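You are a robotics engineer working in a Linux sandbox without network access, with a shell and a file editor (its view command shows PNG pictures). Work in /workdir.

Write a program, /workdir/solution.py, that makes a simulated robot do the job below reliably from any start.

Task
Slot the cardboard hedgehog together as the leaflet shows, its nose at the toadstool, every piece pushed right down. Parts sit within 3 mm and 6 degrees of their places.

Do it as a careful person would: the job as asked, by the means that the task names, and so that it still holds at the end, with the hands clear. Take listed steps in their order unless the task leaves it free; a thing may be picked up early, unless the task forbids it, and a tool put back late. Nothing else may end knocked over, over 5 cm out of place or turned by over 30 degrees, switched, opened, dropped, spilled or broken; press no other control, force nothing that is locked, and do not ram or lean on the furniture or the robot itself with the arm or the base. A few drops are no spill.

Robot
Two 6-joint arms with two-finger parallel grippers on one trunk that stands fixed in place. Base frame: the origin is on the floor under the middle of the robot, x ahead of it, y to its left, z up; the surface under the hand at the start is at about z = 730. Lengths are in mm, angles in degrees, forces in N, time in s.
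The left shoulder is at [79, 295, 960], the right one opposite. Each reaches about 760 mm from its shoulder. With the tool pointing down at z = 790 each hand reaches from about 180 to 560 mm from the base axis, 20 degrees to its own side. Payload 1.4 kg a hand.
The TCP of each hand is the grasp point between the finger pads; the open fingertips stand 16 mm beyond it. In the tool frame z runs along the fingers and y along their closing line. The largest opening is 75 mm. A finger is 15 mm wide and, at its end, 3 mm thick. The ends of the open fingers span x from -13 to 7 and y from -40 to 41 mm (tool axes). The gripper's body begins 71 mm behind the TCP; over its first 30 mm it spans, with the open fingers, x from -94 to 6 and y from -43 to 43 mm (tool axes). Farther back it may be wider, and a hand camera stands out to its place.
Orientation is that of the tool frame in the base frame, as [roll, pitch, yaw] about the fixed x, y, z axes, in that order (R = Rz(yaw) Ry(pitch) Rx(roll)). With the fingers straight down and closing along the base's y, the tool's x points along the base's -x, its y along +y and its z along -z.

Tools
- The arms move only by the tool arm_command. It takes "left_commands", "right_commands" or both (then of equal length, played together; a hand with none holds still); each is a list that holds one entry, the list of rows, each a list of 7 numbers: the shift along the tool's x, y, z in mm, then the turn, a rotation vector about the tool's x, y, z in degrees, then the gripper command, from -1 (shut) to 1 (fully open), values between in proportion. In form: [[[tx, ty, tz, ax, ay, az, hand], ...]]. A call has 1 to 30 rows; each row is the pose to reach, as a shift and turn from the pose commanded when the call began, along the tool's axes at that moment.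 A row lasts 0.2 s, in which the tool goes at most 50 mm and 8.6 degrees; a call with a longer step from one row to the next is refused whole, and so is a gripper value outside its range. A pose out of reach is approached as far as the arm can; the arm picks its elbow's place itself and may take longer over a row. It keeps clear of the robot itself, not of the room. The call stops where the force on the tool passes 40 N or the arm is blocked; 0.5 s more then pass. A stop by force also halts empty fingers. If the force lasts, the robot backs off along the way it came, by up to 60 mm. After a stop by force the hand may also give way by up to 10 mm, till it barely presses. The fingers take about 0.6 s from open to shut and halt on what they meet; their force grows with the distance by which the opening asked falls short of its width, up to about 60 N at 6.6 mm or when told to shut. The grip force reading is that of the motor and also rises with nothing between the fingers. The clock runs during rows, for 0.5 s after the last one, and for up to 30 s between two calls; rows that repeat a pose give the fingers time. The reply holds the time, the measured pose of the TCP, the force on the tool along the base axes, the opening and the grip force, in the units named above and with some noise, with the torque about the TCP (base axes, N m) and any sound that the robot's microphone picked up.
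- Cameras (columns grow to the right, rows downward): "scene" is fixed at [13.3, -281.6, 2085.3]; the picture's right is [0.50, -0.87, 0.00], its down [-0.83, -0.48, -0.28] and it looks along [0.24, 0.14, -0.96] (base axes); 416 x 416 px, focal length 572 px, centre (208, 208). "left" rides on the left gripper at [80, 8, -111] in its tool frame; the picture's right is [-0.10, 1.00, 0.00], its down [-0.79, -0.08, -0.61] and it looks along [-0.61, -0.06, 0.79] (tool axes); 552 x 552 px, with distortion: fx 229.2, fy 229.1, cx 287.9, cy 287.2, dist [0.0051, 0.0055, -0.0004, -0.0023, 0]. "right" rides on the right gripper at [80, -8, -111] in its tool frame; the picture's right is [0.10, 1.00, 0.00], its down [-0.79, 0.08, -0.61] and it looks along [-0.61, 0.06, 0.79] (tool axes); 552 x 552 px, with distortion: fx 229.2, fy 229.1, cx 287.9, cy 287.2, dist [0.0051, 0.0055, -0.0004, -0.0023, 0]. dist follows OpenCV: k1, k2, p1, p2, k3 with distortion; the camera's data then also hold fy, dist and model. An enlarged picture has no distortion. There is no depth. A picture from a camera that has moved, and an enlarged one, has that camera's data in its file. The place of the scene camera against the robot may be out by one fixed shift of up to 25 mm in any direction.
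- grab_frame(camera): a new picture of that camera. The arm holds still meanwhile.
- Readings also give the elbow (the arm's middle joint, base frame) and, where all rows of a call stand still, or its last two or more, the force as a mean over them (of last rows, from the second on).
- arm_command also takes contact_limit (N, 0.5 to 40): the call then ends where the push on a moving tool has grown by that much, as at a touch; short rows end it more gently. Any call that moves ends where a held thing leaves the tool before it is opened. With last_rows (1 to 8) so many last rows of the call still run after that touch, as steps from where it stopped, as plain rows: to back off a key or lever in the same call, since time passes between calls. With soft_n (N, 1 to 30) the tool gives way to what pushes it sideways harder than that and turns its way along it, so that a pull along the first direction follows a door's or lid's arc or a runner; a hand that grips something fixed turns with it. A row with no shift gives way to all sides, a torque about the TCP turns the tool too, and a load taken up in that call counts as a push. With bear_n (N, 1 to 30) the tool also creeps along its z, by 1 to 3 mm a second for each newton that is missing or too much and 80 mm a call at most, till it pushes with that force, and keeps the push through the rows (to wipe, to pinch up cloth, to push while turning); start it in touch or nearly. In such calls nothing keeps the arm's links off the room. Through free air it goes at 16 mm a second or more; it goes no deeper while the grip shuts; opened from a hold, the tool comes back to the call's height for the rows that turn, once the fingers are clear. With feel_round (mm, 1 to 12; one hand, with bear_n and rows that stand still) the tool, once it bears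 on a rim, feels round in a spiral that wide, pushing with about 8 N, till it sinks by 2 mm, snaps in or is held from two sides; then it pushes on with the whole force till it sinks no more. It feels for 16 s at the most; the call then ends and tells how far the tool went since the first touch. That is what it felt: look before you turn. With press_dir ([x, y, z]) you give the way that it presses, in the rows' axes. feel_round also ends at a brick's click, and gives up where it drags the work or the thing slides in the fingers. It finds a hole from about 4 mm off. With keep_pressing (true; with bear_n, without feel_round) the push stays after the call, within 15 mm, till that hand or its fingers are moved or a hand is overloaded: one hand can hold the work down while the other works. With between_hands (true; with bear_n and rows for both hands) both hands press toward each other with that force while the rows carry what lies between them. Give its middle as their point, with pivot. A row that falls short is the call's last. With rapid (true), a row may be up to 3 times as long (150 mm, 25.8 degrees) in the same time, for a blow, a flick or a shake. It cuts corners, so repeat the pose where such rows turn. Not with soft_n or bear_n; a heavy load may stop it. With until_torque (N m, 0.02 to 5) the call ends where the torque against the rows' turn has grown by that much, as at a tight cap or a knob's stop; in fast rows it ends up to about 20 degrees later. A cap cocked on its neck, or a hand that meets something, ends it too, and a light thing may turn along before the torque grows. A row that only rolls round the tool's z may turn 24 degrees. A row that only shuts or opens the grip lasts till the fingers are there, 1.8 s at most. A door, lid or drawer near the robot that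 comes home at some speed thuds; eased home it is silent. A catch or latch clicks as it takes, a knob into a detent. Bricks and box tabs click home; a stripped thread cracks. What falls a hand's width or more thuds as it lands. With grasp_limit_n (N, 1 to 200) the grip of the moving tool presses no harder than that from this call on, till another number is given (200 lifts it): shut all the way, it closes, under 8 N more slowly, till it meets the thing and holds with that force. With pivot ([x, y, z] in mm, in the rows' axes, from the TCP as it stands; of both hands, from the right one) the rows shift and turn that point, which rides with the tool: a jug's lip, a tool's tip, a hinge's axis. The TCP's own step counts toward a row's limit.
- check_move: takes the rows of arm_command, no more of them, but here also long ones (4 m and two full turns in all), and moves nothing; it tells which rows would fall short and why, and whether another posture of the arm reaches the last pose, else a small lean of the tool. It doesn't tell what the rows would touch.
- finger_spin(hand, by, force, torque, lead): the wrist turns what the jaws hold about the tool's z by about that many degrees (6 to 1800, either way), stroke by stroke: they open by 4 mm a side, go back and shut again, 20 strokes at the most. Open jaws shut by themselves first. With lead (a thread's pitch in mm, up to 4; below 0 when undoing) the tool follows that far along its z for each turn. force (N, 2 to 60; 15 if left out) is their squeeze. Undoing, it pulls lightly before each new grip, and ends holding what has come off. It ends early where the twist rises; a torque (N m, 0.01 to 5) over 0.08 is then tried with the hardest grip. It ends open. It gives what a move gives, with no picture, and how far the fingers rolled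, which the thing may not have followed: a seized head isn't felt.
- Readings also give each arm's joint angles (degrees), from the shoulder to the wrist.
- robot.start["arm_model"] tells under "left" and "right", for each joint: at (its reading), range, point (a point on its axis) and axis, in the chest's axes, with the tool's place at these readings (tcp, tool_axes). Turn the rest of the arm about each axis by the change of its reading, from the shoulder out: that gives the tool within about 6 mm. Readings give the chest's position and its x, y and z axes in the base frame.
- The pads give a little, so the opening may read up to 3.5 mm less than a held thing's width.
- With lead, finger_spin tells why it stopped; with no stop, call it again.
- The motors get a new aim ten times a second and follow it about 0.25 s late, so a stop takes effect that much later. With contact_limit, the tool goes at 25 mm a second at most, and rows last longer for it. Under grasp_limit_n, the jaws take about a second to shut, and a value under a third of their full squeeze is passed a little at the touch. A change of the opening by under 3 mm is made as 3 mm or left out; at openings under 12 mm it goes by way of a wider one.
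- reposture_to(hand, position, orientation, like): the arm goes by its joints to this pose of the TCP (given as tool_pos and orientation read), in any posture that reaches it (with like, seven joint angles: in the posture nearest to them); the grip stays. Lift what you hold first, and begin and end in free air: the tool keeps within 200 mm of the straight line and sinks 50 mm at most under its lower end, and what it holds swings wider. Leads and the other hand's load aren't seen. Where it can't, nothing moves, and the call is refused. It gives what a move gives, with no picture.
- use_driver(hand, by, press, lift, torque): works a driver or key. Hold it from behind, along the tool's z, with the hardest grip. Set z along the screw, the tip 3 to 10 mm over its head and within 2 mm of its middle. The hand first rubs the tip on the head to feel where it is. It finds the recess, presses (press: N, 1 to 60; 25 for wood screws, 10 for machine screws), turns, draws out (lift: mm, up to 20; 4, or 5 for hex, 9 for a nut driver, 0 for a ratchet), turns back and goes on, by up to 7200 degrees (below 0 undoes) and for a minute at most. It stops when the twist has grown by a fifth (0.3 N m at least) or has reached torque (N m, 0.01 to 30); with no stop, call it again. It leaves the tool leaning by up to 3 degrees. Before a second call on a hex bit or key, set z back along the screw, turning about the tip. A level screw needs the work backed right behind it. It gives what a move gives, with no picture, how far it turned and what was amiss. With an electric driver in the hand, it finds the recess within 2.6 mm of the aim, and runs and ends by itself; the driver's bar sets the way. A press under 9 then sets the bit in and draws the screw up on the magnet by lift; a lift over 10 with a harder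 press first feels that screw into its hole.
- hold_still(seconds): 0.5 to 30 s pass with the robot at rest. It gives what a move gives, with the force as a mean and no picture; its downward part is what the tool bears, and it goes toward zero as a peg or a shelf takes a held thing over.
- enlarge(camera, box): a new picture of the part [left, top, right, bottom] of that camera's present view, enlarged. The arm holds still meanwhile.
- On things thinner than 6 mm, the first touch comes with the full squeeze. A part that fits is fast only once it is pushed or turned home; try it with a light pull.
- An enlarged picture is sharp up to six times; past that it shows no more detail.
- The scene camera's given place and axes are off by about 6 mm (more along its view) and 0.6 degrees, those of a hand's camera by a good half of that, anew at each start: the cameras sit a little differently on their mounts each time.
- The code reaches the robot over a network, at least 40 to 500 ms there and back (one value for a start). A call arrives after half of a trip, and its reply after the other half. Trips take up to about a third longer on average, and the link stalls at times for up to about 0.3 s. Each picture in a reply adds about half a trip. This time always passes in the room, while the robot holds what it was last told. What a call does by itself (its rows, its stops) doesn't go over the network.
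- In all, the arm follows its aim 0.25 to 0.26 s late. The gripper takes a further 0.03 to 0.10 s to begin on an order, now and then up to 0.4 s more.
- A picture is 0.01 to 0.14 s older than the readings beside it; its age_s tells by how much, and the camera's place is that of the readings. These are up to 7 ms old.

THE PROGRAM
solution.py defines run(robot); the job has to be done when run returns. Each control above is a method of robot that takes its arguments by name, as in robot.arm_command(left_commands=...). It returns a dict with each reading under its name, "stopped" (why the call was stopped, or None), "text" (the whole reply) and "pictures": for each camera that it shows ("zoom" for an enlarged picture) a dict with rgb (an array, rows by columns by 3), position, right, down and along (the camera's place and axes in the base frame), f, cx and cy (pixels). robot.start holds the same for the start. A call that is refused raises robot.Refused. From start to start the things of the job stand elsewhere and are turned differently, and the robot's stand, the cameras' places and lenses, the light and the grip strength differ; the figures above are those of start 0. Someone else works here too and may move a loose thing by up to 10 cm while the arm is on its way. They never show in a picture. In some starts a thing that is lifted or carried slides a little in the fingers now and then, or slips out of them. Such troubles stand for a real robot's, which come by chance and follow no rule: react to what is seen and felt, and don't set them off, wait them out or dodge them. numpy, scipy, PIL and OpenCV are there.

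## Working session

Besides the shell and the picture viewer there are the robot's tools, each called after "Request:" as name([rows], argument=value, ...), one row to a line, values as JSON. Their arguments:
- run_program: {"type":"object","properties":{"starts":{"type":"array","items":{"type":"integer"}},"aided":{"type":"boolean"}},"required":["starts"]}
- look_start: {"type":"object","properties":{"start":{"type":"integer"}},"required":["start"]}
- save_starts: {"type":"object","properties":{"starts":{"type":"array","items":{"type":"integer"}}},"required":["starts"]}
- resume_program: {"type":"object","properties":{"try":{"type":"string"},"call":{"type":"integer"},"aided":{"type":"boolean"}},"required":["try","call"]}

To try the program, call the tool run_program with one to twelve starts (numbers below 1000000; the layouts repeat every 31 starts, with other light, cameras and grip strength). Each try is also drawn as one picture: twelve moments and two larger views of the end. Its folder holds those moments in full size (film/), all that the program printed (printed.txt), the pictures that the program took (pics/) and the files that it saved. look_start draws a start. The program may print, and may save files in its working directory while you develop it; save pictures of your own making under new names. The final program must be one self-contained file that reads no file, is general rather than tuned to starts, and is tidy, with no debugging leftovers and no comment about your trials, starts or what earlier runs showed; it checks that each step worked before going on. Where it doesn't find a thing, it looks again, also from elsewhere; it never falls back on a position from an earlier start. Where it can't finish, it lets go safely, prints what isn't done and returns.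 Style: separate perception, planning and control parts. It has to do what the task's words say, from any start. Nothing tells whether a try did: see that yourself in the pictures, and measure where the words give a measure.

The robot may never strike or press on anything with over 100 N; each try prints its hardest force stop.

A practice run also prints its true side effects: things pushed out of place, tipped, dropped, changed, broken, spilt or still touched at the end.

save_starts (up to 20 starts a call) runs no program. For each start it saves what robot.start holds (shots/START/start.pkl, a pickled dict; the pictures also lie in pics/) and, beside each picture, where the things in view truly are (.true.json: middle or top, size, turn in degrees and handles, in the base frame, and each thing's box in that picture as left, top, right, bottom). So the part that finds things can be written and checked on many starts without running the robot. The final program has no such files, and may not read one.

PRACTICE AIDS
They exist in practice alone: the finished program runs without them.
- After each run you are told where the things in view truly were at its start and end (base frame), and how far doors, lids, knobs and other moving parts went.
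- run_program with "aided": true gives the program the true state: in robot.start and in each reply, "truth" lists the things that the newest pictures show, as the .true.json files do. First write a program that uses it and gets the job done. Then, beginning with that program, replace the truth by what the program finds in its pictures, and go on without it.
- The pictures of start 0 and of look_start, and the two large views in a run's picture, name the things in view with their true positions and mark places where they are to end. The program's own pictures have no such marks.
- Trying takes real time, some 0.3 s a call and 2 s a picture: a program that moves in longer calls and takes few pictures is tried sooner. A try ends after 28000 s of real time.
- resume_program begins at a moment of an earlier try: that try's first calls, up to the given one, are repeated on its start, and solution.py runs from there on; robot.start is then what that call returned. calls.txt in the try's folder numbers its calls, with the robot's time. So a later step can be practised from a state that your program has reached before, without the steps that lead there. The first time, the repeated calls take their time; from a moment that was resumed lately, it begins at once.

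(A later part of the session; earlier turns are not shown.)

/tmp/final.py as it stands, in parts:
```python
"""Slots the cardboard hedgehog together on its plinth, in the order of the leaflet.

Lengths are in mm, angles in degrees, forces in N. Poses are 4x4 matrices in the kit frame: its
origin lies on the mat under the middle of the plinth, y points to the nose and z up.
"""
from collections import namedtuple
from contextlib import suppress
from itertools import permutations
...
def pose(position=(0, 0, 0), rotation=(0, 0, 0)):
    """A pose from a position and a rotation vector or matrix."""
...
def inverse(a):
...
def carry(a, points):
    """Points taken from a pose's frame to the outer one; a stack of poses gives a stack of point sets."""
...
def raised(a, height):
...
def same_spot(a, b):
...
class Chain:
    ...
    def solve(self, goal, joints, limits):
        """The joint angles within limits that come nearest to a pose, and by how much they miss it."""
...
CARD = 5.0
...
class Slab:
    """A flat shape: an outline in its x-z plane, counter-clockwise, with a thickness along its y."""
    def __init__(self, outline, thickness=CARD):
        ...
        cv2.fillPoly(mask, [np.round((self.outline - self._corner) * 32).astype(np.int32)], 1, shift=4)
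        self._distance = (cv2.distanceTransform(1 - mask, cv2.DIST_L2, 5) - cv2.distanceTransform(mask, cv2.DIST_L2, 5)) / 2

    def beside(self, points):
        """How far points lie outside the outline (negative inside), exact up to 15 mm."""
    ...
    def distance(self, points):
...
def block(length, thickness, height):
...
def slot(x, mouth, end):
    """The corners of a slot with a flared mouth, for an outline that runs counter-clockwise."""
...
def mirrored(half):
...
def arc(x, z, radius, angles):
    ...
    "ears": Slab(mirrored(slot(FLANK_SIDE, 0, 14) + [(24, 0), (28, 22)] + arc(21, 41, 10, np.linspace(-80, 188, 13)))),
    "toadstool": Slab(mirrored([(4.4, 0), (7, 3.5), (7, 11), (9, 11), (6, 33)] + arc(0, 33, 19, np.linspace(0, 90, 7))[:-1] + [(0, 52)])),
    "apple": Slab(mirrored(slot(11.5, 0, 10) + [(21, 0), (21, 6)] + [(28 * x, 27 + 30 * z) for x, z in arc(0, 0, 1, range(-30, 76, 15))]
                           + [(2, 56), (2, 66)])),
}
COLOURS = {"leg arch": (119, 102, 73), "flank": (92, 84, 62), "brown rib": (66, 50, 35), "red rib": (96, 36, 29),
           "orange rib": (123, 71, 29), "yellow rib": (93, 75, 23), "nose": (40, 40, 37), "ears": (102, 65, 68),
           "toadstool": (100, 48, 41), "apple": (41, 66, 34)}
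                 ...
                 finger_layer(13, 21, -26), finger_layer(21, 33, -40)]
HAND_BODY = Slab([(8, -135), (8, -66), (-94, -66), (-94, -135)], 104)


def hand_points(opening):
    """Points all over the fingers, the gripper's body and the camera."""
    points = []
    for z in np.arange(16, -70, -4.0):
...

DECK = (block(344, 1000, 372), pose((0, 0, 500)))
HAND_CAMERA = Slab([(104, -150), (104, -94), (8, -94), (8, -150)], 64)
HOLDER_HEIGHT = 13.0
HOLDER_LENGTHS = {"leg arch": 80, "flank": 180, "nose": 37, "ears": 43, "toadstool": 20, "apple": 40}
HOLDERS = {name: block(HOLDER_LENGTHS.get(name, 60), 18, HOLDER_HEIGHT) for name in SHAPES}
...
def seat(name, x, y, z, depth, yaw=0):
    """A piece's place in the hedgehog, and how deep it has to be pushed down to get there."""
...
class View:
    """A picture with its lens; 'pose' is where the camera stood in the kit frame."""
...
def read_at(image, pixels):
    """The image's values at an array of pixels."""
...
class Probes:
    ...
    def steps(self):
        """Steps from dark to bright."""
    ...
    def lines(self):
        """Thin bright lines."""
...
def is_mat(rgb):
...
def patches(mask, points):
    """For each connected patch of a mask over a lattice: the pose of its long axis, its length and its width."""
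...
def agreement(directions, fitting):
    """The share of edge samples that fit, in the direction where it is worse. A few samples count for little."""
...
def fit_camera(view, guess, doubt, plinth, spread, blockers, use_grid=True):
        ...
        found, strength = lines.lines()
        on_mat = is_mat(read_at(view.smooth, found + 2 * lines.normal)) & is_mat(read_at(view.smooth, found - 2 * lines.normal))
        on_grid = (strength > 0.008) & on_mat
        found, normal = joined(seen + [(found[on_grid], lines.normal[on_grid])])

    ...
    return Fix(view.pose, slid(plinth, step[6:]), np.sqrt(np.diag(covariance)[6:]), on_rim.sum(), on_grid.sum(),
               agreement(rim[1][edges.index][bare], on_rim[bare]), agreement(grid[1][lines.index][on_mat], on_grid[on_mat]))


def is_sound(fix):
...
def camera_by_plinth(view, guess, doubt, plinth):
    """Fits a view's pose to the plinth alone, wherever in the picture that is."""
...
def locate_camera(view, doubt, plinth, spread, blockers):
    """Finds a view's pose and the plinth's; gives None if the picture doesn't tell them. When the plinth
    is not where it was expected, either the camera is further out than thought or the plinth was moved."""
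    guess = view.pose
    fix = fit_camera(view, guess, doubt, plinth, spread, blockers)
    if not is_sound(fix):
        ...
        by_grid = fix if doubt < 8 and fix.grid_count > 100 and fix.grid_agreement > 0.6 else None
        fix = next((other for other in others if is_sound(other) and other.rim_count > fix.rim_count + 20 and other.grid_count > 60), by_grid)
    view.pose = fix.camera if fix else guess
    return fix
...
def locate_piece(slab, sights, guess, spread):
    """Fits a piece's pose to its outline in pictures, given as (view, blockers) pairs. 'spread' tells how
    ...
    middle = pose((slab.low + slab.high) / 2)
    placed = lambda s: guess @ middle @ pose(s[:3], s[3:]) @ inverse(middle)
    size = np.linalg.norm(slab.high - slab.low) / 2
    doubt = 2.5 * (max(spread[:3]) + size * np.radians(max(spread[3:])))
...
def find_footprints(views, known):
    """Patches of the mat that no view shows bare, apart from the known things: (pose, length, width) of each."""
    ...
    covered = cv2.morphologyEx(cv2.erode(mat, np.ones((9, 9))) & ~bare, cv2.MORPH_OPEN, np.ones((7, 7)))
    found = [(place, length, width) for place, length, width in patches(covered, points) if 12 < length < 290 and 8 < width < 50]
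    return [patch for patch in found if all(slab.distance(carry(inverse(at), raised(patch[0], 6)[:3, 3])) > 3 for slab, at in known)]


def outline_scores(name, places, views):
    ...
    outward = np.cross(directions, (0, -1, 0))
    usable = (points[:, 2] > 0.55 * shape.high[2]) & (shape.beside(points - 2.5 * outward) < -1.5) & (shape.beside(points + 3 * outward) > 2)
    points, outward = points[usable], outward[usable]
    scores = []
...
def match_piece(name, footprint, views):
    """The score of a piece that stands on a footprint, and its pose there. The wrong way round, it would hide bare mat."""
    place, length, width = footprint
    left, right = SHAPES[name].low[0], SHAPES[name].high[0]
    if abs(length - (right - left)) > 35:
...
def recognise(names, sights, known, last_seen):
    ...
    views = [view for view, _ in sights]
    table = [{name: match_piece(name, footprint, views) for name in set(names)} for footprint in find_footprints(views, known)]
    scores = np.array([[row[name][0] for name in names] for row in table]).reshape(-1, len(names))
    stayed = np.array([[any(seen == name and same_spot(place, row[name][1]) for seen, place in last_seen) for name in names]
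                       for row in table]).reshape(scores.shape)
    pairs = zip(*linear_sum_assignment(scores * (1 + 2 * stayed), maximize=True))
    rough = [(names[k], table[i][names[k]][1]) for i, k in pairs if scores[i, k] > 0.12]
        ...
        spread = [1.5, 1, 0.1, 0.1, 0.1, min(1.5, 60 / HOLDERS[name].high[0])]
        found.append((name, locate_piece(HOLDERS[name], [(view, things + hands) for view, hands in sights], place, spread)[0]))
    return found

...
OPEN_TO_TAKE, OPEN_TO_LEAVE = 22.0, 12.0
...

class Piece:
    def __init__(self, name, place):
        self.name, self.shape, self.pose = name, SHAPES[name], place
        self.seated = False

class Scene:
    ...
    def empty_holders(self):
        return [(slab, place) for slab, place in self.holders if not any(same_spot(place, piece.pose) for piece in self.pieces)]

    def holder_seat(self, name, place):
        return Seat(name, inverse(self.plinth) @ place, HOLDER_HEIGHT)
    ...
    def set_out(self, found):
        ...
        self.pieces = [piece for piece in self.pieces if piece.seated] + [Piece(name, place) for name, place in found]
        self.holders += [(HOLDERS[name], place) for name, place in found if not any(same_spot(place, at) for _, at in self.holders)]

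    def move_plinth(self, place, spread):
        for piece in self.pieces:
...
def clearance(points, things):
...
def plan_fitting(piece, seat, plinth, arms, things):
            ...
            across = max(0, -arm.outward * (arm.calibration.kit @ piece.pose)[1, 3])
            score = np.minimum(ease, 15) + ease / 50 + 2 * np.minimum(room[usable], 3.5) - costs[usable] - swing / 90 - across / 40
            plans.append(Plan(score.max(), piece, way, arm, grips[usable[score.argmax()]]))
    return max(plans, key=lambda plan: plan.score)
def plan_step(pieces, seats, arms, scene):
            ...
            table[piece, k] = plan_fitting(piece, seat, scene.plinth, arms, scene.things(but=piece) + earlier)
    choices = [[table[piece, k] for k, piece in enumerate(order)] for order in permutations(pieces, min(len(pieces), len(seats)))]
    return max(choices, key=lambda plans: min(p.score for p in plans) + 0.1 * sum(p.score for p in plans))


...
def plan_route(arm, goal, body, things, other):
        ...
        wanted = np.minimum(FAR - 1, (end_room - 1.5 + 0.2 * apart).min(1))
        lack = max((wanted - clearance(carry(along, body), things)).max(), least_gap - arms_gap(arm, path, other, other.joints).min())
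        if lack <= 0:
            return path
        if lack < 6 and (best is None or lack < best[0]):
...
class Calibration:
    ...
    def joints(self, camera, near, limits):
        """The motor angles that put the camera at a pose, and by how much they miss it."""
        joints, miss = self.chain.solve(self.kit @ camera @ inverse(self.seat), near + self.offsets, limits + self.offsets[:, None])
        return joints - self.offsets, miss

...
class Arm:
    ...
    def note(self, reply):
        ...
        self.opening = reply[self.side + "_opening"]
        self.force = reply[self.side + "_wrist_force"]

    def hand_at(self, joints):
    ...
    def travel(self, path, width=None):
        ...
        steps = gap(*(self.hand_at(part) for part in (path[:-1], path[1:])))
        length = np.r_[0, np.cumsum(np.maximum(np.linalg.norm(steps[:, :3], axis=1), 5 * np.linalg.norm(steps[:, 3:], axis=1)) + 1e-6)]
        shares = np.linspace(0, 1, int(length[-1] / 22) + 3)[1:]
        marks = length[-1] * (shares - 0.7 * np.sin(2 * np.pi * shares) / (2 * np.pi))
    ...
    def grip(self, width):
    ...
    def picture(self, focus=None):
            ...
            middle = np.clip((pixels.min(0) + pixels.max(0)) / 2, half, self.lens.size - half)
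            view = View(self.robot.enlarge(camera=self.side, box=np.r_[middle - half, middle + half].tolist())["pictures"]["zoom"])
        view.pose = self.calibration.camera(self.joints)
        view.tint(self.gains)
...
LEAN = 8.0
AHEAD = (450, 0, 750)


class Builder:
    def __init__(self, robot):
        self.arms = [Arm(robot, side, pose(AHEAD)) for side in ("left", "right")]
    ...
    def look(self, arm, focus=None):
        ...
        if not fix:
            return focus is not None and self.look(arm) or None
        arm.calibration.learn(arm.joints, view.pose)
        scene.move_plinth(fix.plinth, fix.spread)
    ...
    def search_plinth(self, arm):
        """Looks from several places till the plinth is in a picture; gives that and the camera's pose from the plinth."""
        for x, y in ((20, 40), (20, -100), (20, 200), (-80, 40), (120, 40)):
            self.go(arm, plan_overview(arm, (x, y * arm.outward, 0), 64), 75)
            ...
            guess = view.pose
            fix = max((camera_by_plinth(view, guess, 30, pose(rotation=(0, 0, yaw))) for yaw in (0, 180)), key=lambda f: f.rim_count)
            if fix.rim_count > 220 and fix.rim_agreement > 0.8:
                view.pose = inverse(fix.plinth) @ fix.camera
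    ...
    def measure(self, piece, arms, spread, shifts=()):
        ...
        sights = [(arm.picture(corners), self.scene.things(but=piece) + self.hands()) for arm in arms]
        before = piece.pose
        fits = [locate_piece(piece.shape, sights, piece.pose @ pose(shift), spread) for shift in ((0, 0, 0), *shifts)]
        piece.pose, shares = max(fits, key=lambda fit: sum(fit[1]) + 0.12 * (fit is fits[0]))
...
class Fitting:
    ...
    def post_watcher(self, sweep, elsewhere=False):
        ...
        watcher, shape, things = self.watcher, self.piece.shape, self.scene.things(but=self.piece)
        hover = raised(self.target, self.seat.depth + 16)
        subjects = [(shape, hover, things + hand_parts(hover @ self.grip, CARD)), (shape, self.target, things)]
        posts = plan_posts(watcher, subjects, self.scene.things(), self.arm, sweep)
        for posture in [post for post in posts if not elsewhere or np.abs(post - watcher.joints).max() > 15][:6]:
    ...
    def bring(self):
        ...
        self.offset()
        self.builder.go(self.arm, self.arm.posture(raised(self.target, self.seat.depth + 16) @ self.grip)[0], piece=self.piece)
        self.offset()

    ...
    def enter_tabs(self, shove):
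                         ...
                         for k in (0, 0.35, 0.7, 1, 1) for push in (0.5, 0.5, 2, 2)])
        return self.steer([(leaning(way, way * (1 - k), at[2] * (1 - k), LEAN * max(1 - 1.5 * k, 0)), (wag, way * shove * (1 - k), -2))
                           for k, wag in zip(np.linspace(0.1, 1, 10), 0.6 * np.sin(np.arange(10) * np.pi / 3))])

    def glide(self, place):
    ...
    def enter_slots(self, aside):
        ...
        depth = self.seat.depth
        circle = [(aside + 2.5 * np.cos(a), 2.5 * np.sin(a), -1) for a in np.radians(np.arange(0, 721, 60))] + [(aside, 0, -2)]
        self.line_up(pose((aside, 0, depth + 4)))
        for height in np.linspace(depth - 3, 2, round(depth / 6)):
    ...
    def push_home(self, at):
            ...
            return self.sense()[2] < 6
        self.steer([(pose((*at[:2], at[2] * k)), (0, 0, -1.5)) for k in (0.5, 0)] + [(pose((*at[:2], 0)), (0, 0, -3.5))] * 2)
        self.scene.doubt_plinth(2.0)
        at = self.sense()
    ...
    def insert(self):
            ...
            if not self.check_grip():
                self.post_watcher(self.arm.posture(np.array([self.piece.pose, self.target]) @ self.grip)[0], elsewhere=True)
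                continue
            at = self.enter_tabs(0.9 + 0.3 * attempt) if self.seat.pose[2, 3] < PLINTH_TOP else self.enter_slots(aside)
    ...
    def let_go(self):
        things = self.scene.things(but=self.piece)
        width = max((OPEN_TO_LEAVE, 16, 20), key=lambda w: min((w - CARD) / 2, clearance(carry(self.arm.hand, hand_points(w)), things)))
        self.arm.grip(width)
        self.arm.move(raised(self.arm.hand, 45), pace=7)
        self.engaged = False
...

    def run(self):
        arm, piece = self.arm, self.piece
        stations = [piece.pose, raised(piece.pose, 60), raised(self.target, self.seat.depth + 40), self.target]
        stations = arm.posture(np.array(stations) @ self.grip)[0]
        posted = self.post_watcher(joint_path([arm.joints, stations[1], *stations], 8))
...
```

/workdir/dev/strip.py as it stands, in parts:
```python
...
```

```bash
cd /workdir/dev; cat ed.py; cat > /tmp/tidy.py <<'E'
from ed import *
sub(G,'''"""Slots the cardboard hedgehog together on its plinth, in the order of the leaflet.

Lengths''','''"""Slots the cardboard hedgehog together on its plinth, in the order of the leaflet.

The hand cameras find their own poses from the mat's grid and the plinth's edges, which also calibrates
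the arms, and they find the pieces by their outlines. For each piece one arm carries while the other
watches: the piece is measured in the fingers, lined up, lowered into its slots, and checked once it is free.

Lengths''')
sub(K,'''        self._distance = (cv2.distanceTransform(1 - mask, cv2.DIST_L2, 5) - cv2.distanceTransform(mask, cv2.DIST_L2, 5)) / 2
''','''        outside, inside = (cv2.distanceTransform(part, cv2.DIST_L2, 5) for part in (1 - mask, mask))
        self._distance = (outside - inside) / 2
''')
sub(K,'''    "toadstool": Slab(mirrored([(4.4, 0), (7, 3.5), (7, 11), (9, 11), (6, 33)] + arc(0, 33, 19, np.linspace(0, 90, 7))[:-1] + [(0, 52)])),
    "apple": Slab(mirrored(slot(11.5, 0, 10) + [(21, 0), (21, 6)] + [(28 * x, 27 + 30 * z) for x, z in arc(0, 0, 1, range(-30, 76, 15))]
                           + [(2, 56), (2, 66)])),
''','''    "toadstool": Slab(mirrored([(4.4, 0), (7, 3.5), (7, 11), (9, 11), (6, 33)]
                               + arc(0, 33, 19, range(0, 76, 15)) + [(0, 52)])),
    "apple": Slab(mirrored(slot(11.5, 0, 10) + [(21, 0), (21, 6)]
                           + [(28 * x, 27 + 30 * z) for x, z in arc(0, 0, 1, range(-30, 76, 15))]
                           + [(2, 56), (2, 66)])),
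''')
sub(K,'''HAND_BODY = Slab([(8, -135), (8, -66), (-94, -66), (-94, -135)], 104)



def''','''HAND_BODY = Slab([(8, -135), (8, -66), (-94, -66), (-94, -135)], 104)
HAND_CAMERA = Slab([(104, -150), (104, -94), (8, -94), (8, -150)], 64)
DECK = (block(344, 1000, 372), pose((0, 0, 500)))  # The robot's own deck, in the base frame.


def''')
sub(K,'''DECK = (block(344, 1000, 372), pose((0, 0, 500)))
HAND_CAMERA = Slab([(104, -150), (104, -94), (8, -94), (8, -150)], 64)
HOLDER_HEIGHT''','''HOLDER_HEIGHT''')
sub(S,'''        on_mat = is_mat(read_at(view.smooth, found + 2 * lines.normal)) & is_mat(read_at(view.smooth, found - 2 * lines.normal))
''','''        on_mat = np.all([is_mat(read_at(view.smooth, found + k * lines.normal)) for k in (-2, 2)], 0)
''')
sub(S,'''               agreement(rim[1][edges.index][bare], on_rim[bare]), agreement(grid[1][lines.index][on_mat], on_grid[on_mat]))
''','''               agreement(rim[1][edges.index][bare], on_rim[bare]),
               agreement(grid[1][lines.index][on_mat], on_grid[on_mat]))
''')
sub(S,'''        fix = next((other for other in others if is_sound(other) and other.rim_count > fix.rim_count + 20 and other.grid_count > 60), by_grid)
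''','''        better = [f for f in others if is_sound(f) and f.rim_count > fix.rim_count + 20 and f.grid_count > 60]
        fix = better[0] if better else by_grid
''')
sub(S,'''    found = [(place, length, width) for place, length, width in patches(covered, points) if 12 < length < 290 and 8 < width < 50]
    return [patch for patch in found if all(slab.distance(carry(inverse(at), raised(patch[0], 6)[:3, 3])) > 3 for slab, at in known)]
''','''    return [(place, length, width) for place, length, width in patches(covered, points)
            if 12 < length < 290 and 8 < width < 50
            and all(slab.distance(carry(inverse(at), raised(place, 6)[:3, 3])) > 3 for slab, at in known)]
''')
sub(S,'''    usable = (points[:, 2] > 0.55 * shape.high[2]) & (shape.beside(points - 2.5 * outward) < -1.5) & (shape.beside(points + 3 * outward) > 2)
''','''    usable = points[:, 2] > 0.55 * shape.high[2]
    usable &= (shape.beside(points - 2.5 * outward) < -1.5) & (shape.beside(points + 3 * outward) > 2)
''')
sub(S,'''    """The score of a piece that stands on a footprint, and its pose there. The wrong way round, it would hide bare mat."""
''','''    """The score of a piece that stands on a footprint, and its pose there.
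    The wrong way round, it would hide mat that the pictures show bare."""
''')
sub(S,'''    table = [{name: match_piece(name, footprint, views) for name in set(names)} for footprint in find_footprints(views, known)]
''','''    table = [{name: match_piece(name, footprint, views) for name in set(names)}
             for footprint in find_footprints(views, known)]
''')
sub(S,'''    stayed = np.array([[any(seen == name and same_spot(place, row[name][1]) for seen, place in last_seen) for name in names]
                       for row in table]).reshape(scores.shape)
''','''    stayed = np.array([[any(seen == name and same_spot(place, row[name][1]) for seen, place in last_seen)
                        for name in names] for row in table]).reshape(scores.shape)
''')
sub(S,'''        found.append((name, locate_piece(HOLDERS[name], [(view, things + hands) for view, hands in sights], place, spread)[0]))
''','''        blocked_sights = [(view, things + hands) for view, hands in sights]
        found.append((name, locate_piece(HOLDERS[name], blocked_sights, place, spread)[0]))
''')
sub(P,'''        return [(slab, place) for slab, place in self.holders if not any(same_spot(place, piece.pose) for piece in self.pieces)]
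''','''        return [(slab, place) for slab, place in self.holders
                if not any(same_spot(place, piece.pose) for piece in self.pieces)]
''')
sub(P,'''        self.holders += [(HOLDERS[name], place) for name, place in found if not any(same_spot(place, at) for _, at in self.holders)]
''','''        self.holders += [(HOLDERS[name], place) for name, place in found
                         if not any(same_spot(place, at) for _, at in self.holders)]
''')
sub(P,'''            score = np.minimum(ease, 15) + ease / 50 + 2 * np.minimum(room[usable], 3.5) - costs[usable] - swing / 90 - across / 40
''','''            merit = np.minimum(ease, 15) + ease / 50 + 2 * np.minimum(room[usable], 3.5)
            score = merit - costs[usable] - swing / 90 - across / 40
''')
sub(P,'''    choices = [[table[piece, k] for k, piece in enumerate(order)] for order in permutations(pieces, min(len(pieces), len(seats)))]
''','''    choices = [[table[piece, k] for k, piece in enumerate(order)]
               for order in permutations(pieces, min(len(pieces), len(seats)))]
''')
sub(P,'''        lack = max((wanted - clearance(carry(along, body), things)).max(), least_gap - arms_gap(arm, path, other, other.joints).min())
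''','''        lack = max((wanted - clearance(carry(along, body), things)).max(),
                   least_gap - arms_gap(arm, path, other, other.joints).min())
''')
sub(P,'''class Piece:
''','''class Piece:
    """One cardboard piece: its shape, where it is, and whether it has been seen right down in its seat."""

''')
sub(A,'''        joints, miss = self.chain.solve(self.kit @ camera @ inverse(self.seat), near + self.offsets, limits + self.offsets[:, None])
''','''        tool = self.kit @ camera @ inverse(self.seat)
        joints, miss = self.chain.solve(tool, near + self.offsets, limits + self.offsets[:, None])
''')
sub(A,'''        length = np.r_[0, np.cumsum(np.maximum(np.linalg.norm(steps[:, :3], axis=1), 5 * np.linalg.norm(steps[:, 3:], axis=1)) + 1e-6)]
''','''        sizes = np.maximum(np.linalg.norm(steps[:, :3], axis=1), 5 * np.linalg.norm(steps[:, 3:], axis=1))
        length = np.r_[0, np.cumsum(sizes + 1e-6)]
''')
sub(A,'''            view = View(self.robot.enlarge(camera=self.side, box=np.r_[middle - half, middle + half].tolist())["pictures"]["zoom"])
''','''            box = np.r_[middle - half, middle + half].tolist()
            view = View(self.robot.enlarge(camera=self.side, box=box)["pictures"]["zoom"])
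''')
sub(A,'''        self.force = reply[self.side + "_wrist_force"]
''','''        self.force = reply[self.side + "_wrist_force"]  #DEV
''')
sub(B,'''        """Looks from several places till the plinth is in a picture; gives that and the camera's pose from the plinth."""
''','''        """Looks from several places till the plinth is in a picture. Gives that picture, with its pose
        taken from the plinth, and where the plinth stands in the arm's kit frame."""
''')
sub(B,'''            fix = max((camera_by_plinth(view, guess, 30, pose(rotation=(0, 0, yaw))) for yaw in (0, 180)), key=lambda f: f.rim_count)
''','''            fixes = [camera_by_plinth(view, guess, 30, pose(rotation=(0, 0, yaw))) for yaw in (0, 180)]
            fix = max(fixes, key=lambda f: f.rim_count)
''')
sub(B,'''        self.builder.go(self.arm, self.arm.posture(raised(self.target, self.seat.depth + 16) @ self.grip)[0], piece=self.piece)
''','''        hover = raised(self.target, self.seat.depth + 16)
        self.builder.go(self.arm, self.arm.posture(hover @ self.grip)[0], piece=self.piece)
''')
sub(B,'''        return self.steer([(leaning(way, way * (1 - k), at[2] * (1 - k), LEAN * max(1 - 1.5 * k, 0)), (wag, way * shove * (1 - k), -2))
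                           for k, wag in zip(np.linspace(0.1, 1, 10), 0.6 * np.sin(np.arange(10) * np.pi / 3))])
''','''        wags = 0.6 * np.sin(np.arange(10) * np.pi / 3)
        return self.steer([(leaning(way, way * (1 - k), at[2] * (1 - k), LEAN * max(1 - 1.5 * k, 0)),
                            (wag, way * shove * (1 - k), -2)) for k, wag in zip(np.linspace(0.1, 1, 10), wags)])
''')
sub(B,'''        circle = [(aside + 2.5 * np.cos(a), 2.5 * np.sin(a), -1) for a in np.radians(np.arange(0, 721, 60))] + [(aside, 0, -2)]
''','''        circle = [(x, y, -1) for x, y in arc(aside, 0, 2.5, range(0, 721, 60))] + [(aside, 0, -2)]
''')
sub(B,'''        self.steer([(pose((*at[:2], at[2] * k)), (0, 0, -1.5)) for k in (0.5, 0)] + [(pose((*at[:2], 0)), (0, 0, -3.5))] * 2)
''','''        self.steer([(pose((*at[:2], at[2] * k)), (0, 0, -push)) for k, push in ((0.5, 1.5), (0, 1.5), (0, 3.5), (0, 3.5))])
'''.replace('''        self.steer([(pose((*at[:2], at[2] * k)), (0, 0, -push)) for k, push in ((0.5, 1.5), (0, 1.5), (0, 3.5), (0, 3.5))])''','''        self.steer([(pose((*at[:2], at[2] * share)), (0, 0, -push))
                    for share, push in ((0.5, 1.5), (0, 1.5), (0, 3.5), (0, 3.5))])'''))
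sub(B,'''                self.post_watcher(self.arm.posture(np.array([self.piece.pose, self.target]) @ self.grip)[0], elsewhere=True)
''','''                sweep = self.arm.posture(np.array([self.piece.pose, self.target]) @ self.grip)[0]
                self.post_watcher(sweep, elsewhere=True)
''')
sub(B,'''        things = self.scene.things(but=self.piece)
        width = max((OPEN_TO_LEAVE, 16, 20), key=lambda w: min((w - CARD) / 2, clearance(carry(self.arm.hand, hand_points(w)), things)))
        self.arm.grip(width)
''','''        """Opens the fingers so that they keep clear of both the piece and its neighbours, and lifts the hand off."""
        things = self.scene.things(but=self.piece)

        def room(width):
            return min((width - CARD) / 2, clearance(carry(self.arm.hand, hand_points(width)), things))

        self.arm.grip(max((OPEN_TO_LEAVE, 16, 20), key=room))
''')
sub(B,'''        guess = view.pose
        fix = locate_camera(''','''        guess = view.pose  #DEV
        fix = locate_camera(''')
sub(B,'''        before = piece.pose
''','''        before = piece.pose  #DEV
''')
sub(B,'''            return focus is not None and self.look(arm) or None
''','''            return None if focus is None else self.look(arm)
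''')
sub(B,'''AHEAD = (450, 0, 750)


class Builder:
''','''AHEAD = (450, 0, 750)  # Where the search for the plinth begins, in the base frame.


class Builder:
    """Gets both arms' bearings, keeps track of the scene, and has the leaflet's seats filled."""

''')
sub(B,'''    def run(self):
        arm, piece = self.arm, self.piece
''','''    def run(self):
        """Fits the piece. One that doesn't sit right once it is free is taken up and fitted again."""
        arm, piece = self.arm, self.piece
''')
sub(S,'''    placed = lambda s: guess @ middle @ pose(s[:3], s[3:]) @ inverse(middle)
    size''','''
    def placed(s):
        return guess @ middle @ pose(s[:3], s[3:]) @ inverse(middle)

    size''')
E
PYTHONPATH=. python3 /tmp/tidy.py && cd .. && python3 dev/strip.py /tmp/final.py && awk 'length>120' /tmp/final.py; python3 - <<'E'
import ast,collections,re
src=open('/tmp/final.py').read(); t=ast.parse(src)
loads=collections.Counter()
for n in ast.walk(t):
    if isinstance(n,ast.Name) and isinstance(n.ctx,ast.Load): loads[n.id]+=1
    if isinstance(n,ast.Attribute) and isinstance(n.ctx,ast.Load): loads['.'+n.attr]+=1
for n in t.body:
    if isinstance(n,(ast.FunctionDef,ast.ClassDef)) and not loads[n.name]: print('unused',n.name)
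    if isinstance(n,ast.Assign):
        for x in ast.walk(n):
            if isinstance(x,ast.Name) and isinstance(x.ctx,ast.Store) and not loads[x.id]: print('unused',x.id)
    if isinstance(n,(ast.Import,ast.ImportFrom)):
        for a in n.names:
            if not loads[a.asname or a.name]: print('unused import',a.name)
for c in t.body:
    if isinstance(c,ast.ClassDef):
        for n in ast.walk(c):
            if isinstance(n,ast.FunctionDef) and not n.name.startswith('__') and not loads['.'+n.name] and not loads[n.name]: print('unused method',c.name,n.name)
            if isinstance(n,ast.Attribute) and isinstance(n.ctx,ast.Store) and not loads['.'+n.attr]: print('unused attr',c.name,n.attr)
for f in ast.walk(t):
    if isinstance(f,ast.FunctionDef):
        st={x.id for x in ast.walk(f) if isinstance(x,ast.Name) and isinstance(x.ctx,ast.Store)}|{a.arg for a in f.args.args}
        ld={x.id for x in ast.walk(f) if isinstance(x,ast.Name) and isinstance(x.ctx,ast.Load)}
        u=st-ld-{'_','self'}
        if u: print('local',f.name,u)
import builtins
defined={x.id for x in ast.walk(t) if isinstance(x,ast.Name) and isinstance(x.ctx,ast.Store)}|{a.arg for a in ast.walk(t) if isinstance(a,ast.arg)}|{n.name for n in ast.walk(t) if isinstance(n,(ast.FunctionDef,ast.ClassDef,ast.ExceptHandler))}|{a.asname or a.name for a in ast.walk(t) if isinstance(a,ast.alias)}|set(dir(builtins))
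print('undefined',[k for k in loads if loads[k] and not k.startswith('.') and k not in defined])
E
```

```text
def sub(f,a,b,n=1):
    s=open(f).read(); assert s.count(a)>=1,(f,a); assert n!=1 or s.count(a)==1,(f,a,s.count(a)); open(f,'w').write(s.replace(a,b))
G,K,S,P,A,B,R=['/workdir/dev/'+f for f in ('c1_geom.py','c2_kit.py','c3_see.py','c4_plan.py','c5_arm.py','c6_build.py','c7_run.py')]
unused run
undefined []
```

```bash
cd /workdir; python3 dev/strip.py solution.py && python3 -m py_compile solution.py && cp solution.py final_v1.py && cp -r dev dev_bak_036; grep -n "open(\|pickle\|LOG\|#DEV\|print(" solution.py; python3 - <<'E'
import random
random.seed()
s=random.sample(range(1000,1000000),12); print(s,[x%31 for x in s])
E
```

```text
1421:                print(f"Trying again, because {trouble}.")
1697:        print(f"Stopped, because {trouble}.")
1701:        print(f"The hands are not parked, because {trouble}.")
1703:    print("Not fitted: " + ", ".join(missing) if missing else "The hedgehog is complete.")
[555981, 697826, 125719, 342240, 743624, 150427, 687453, 536831, 657784, 288185, 639127, 954397] [27, 16, 14, 0, 27, 15, 28, 4, 26, 9, 0, 0]
```

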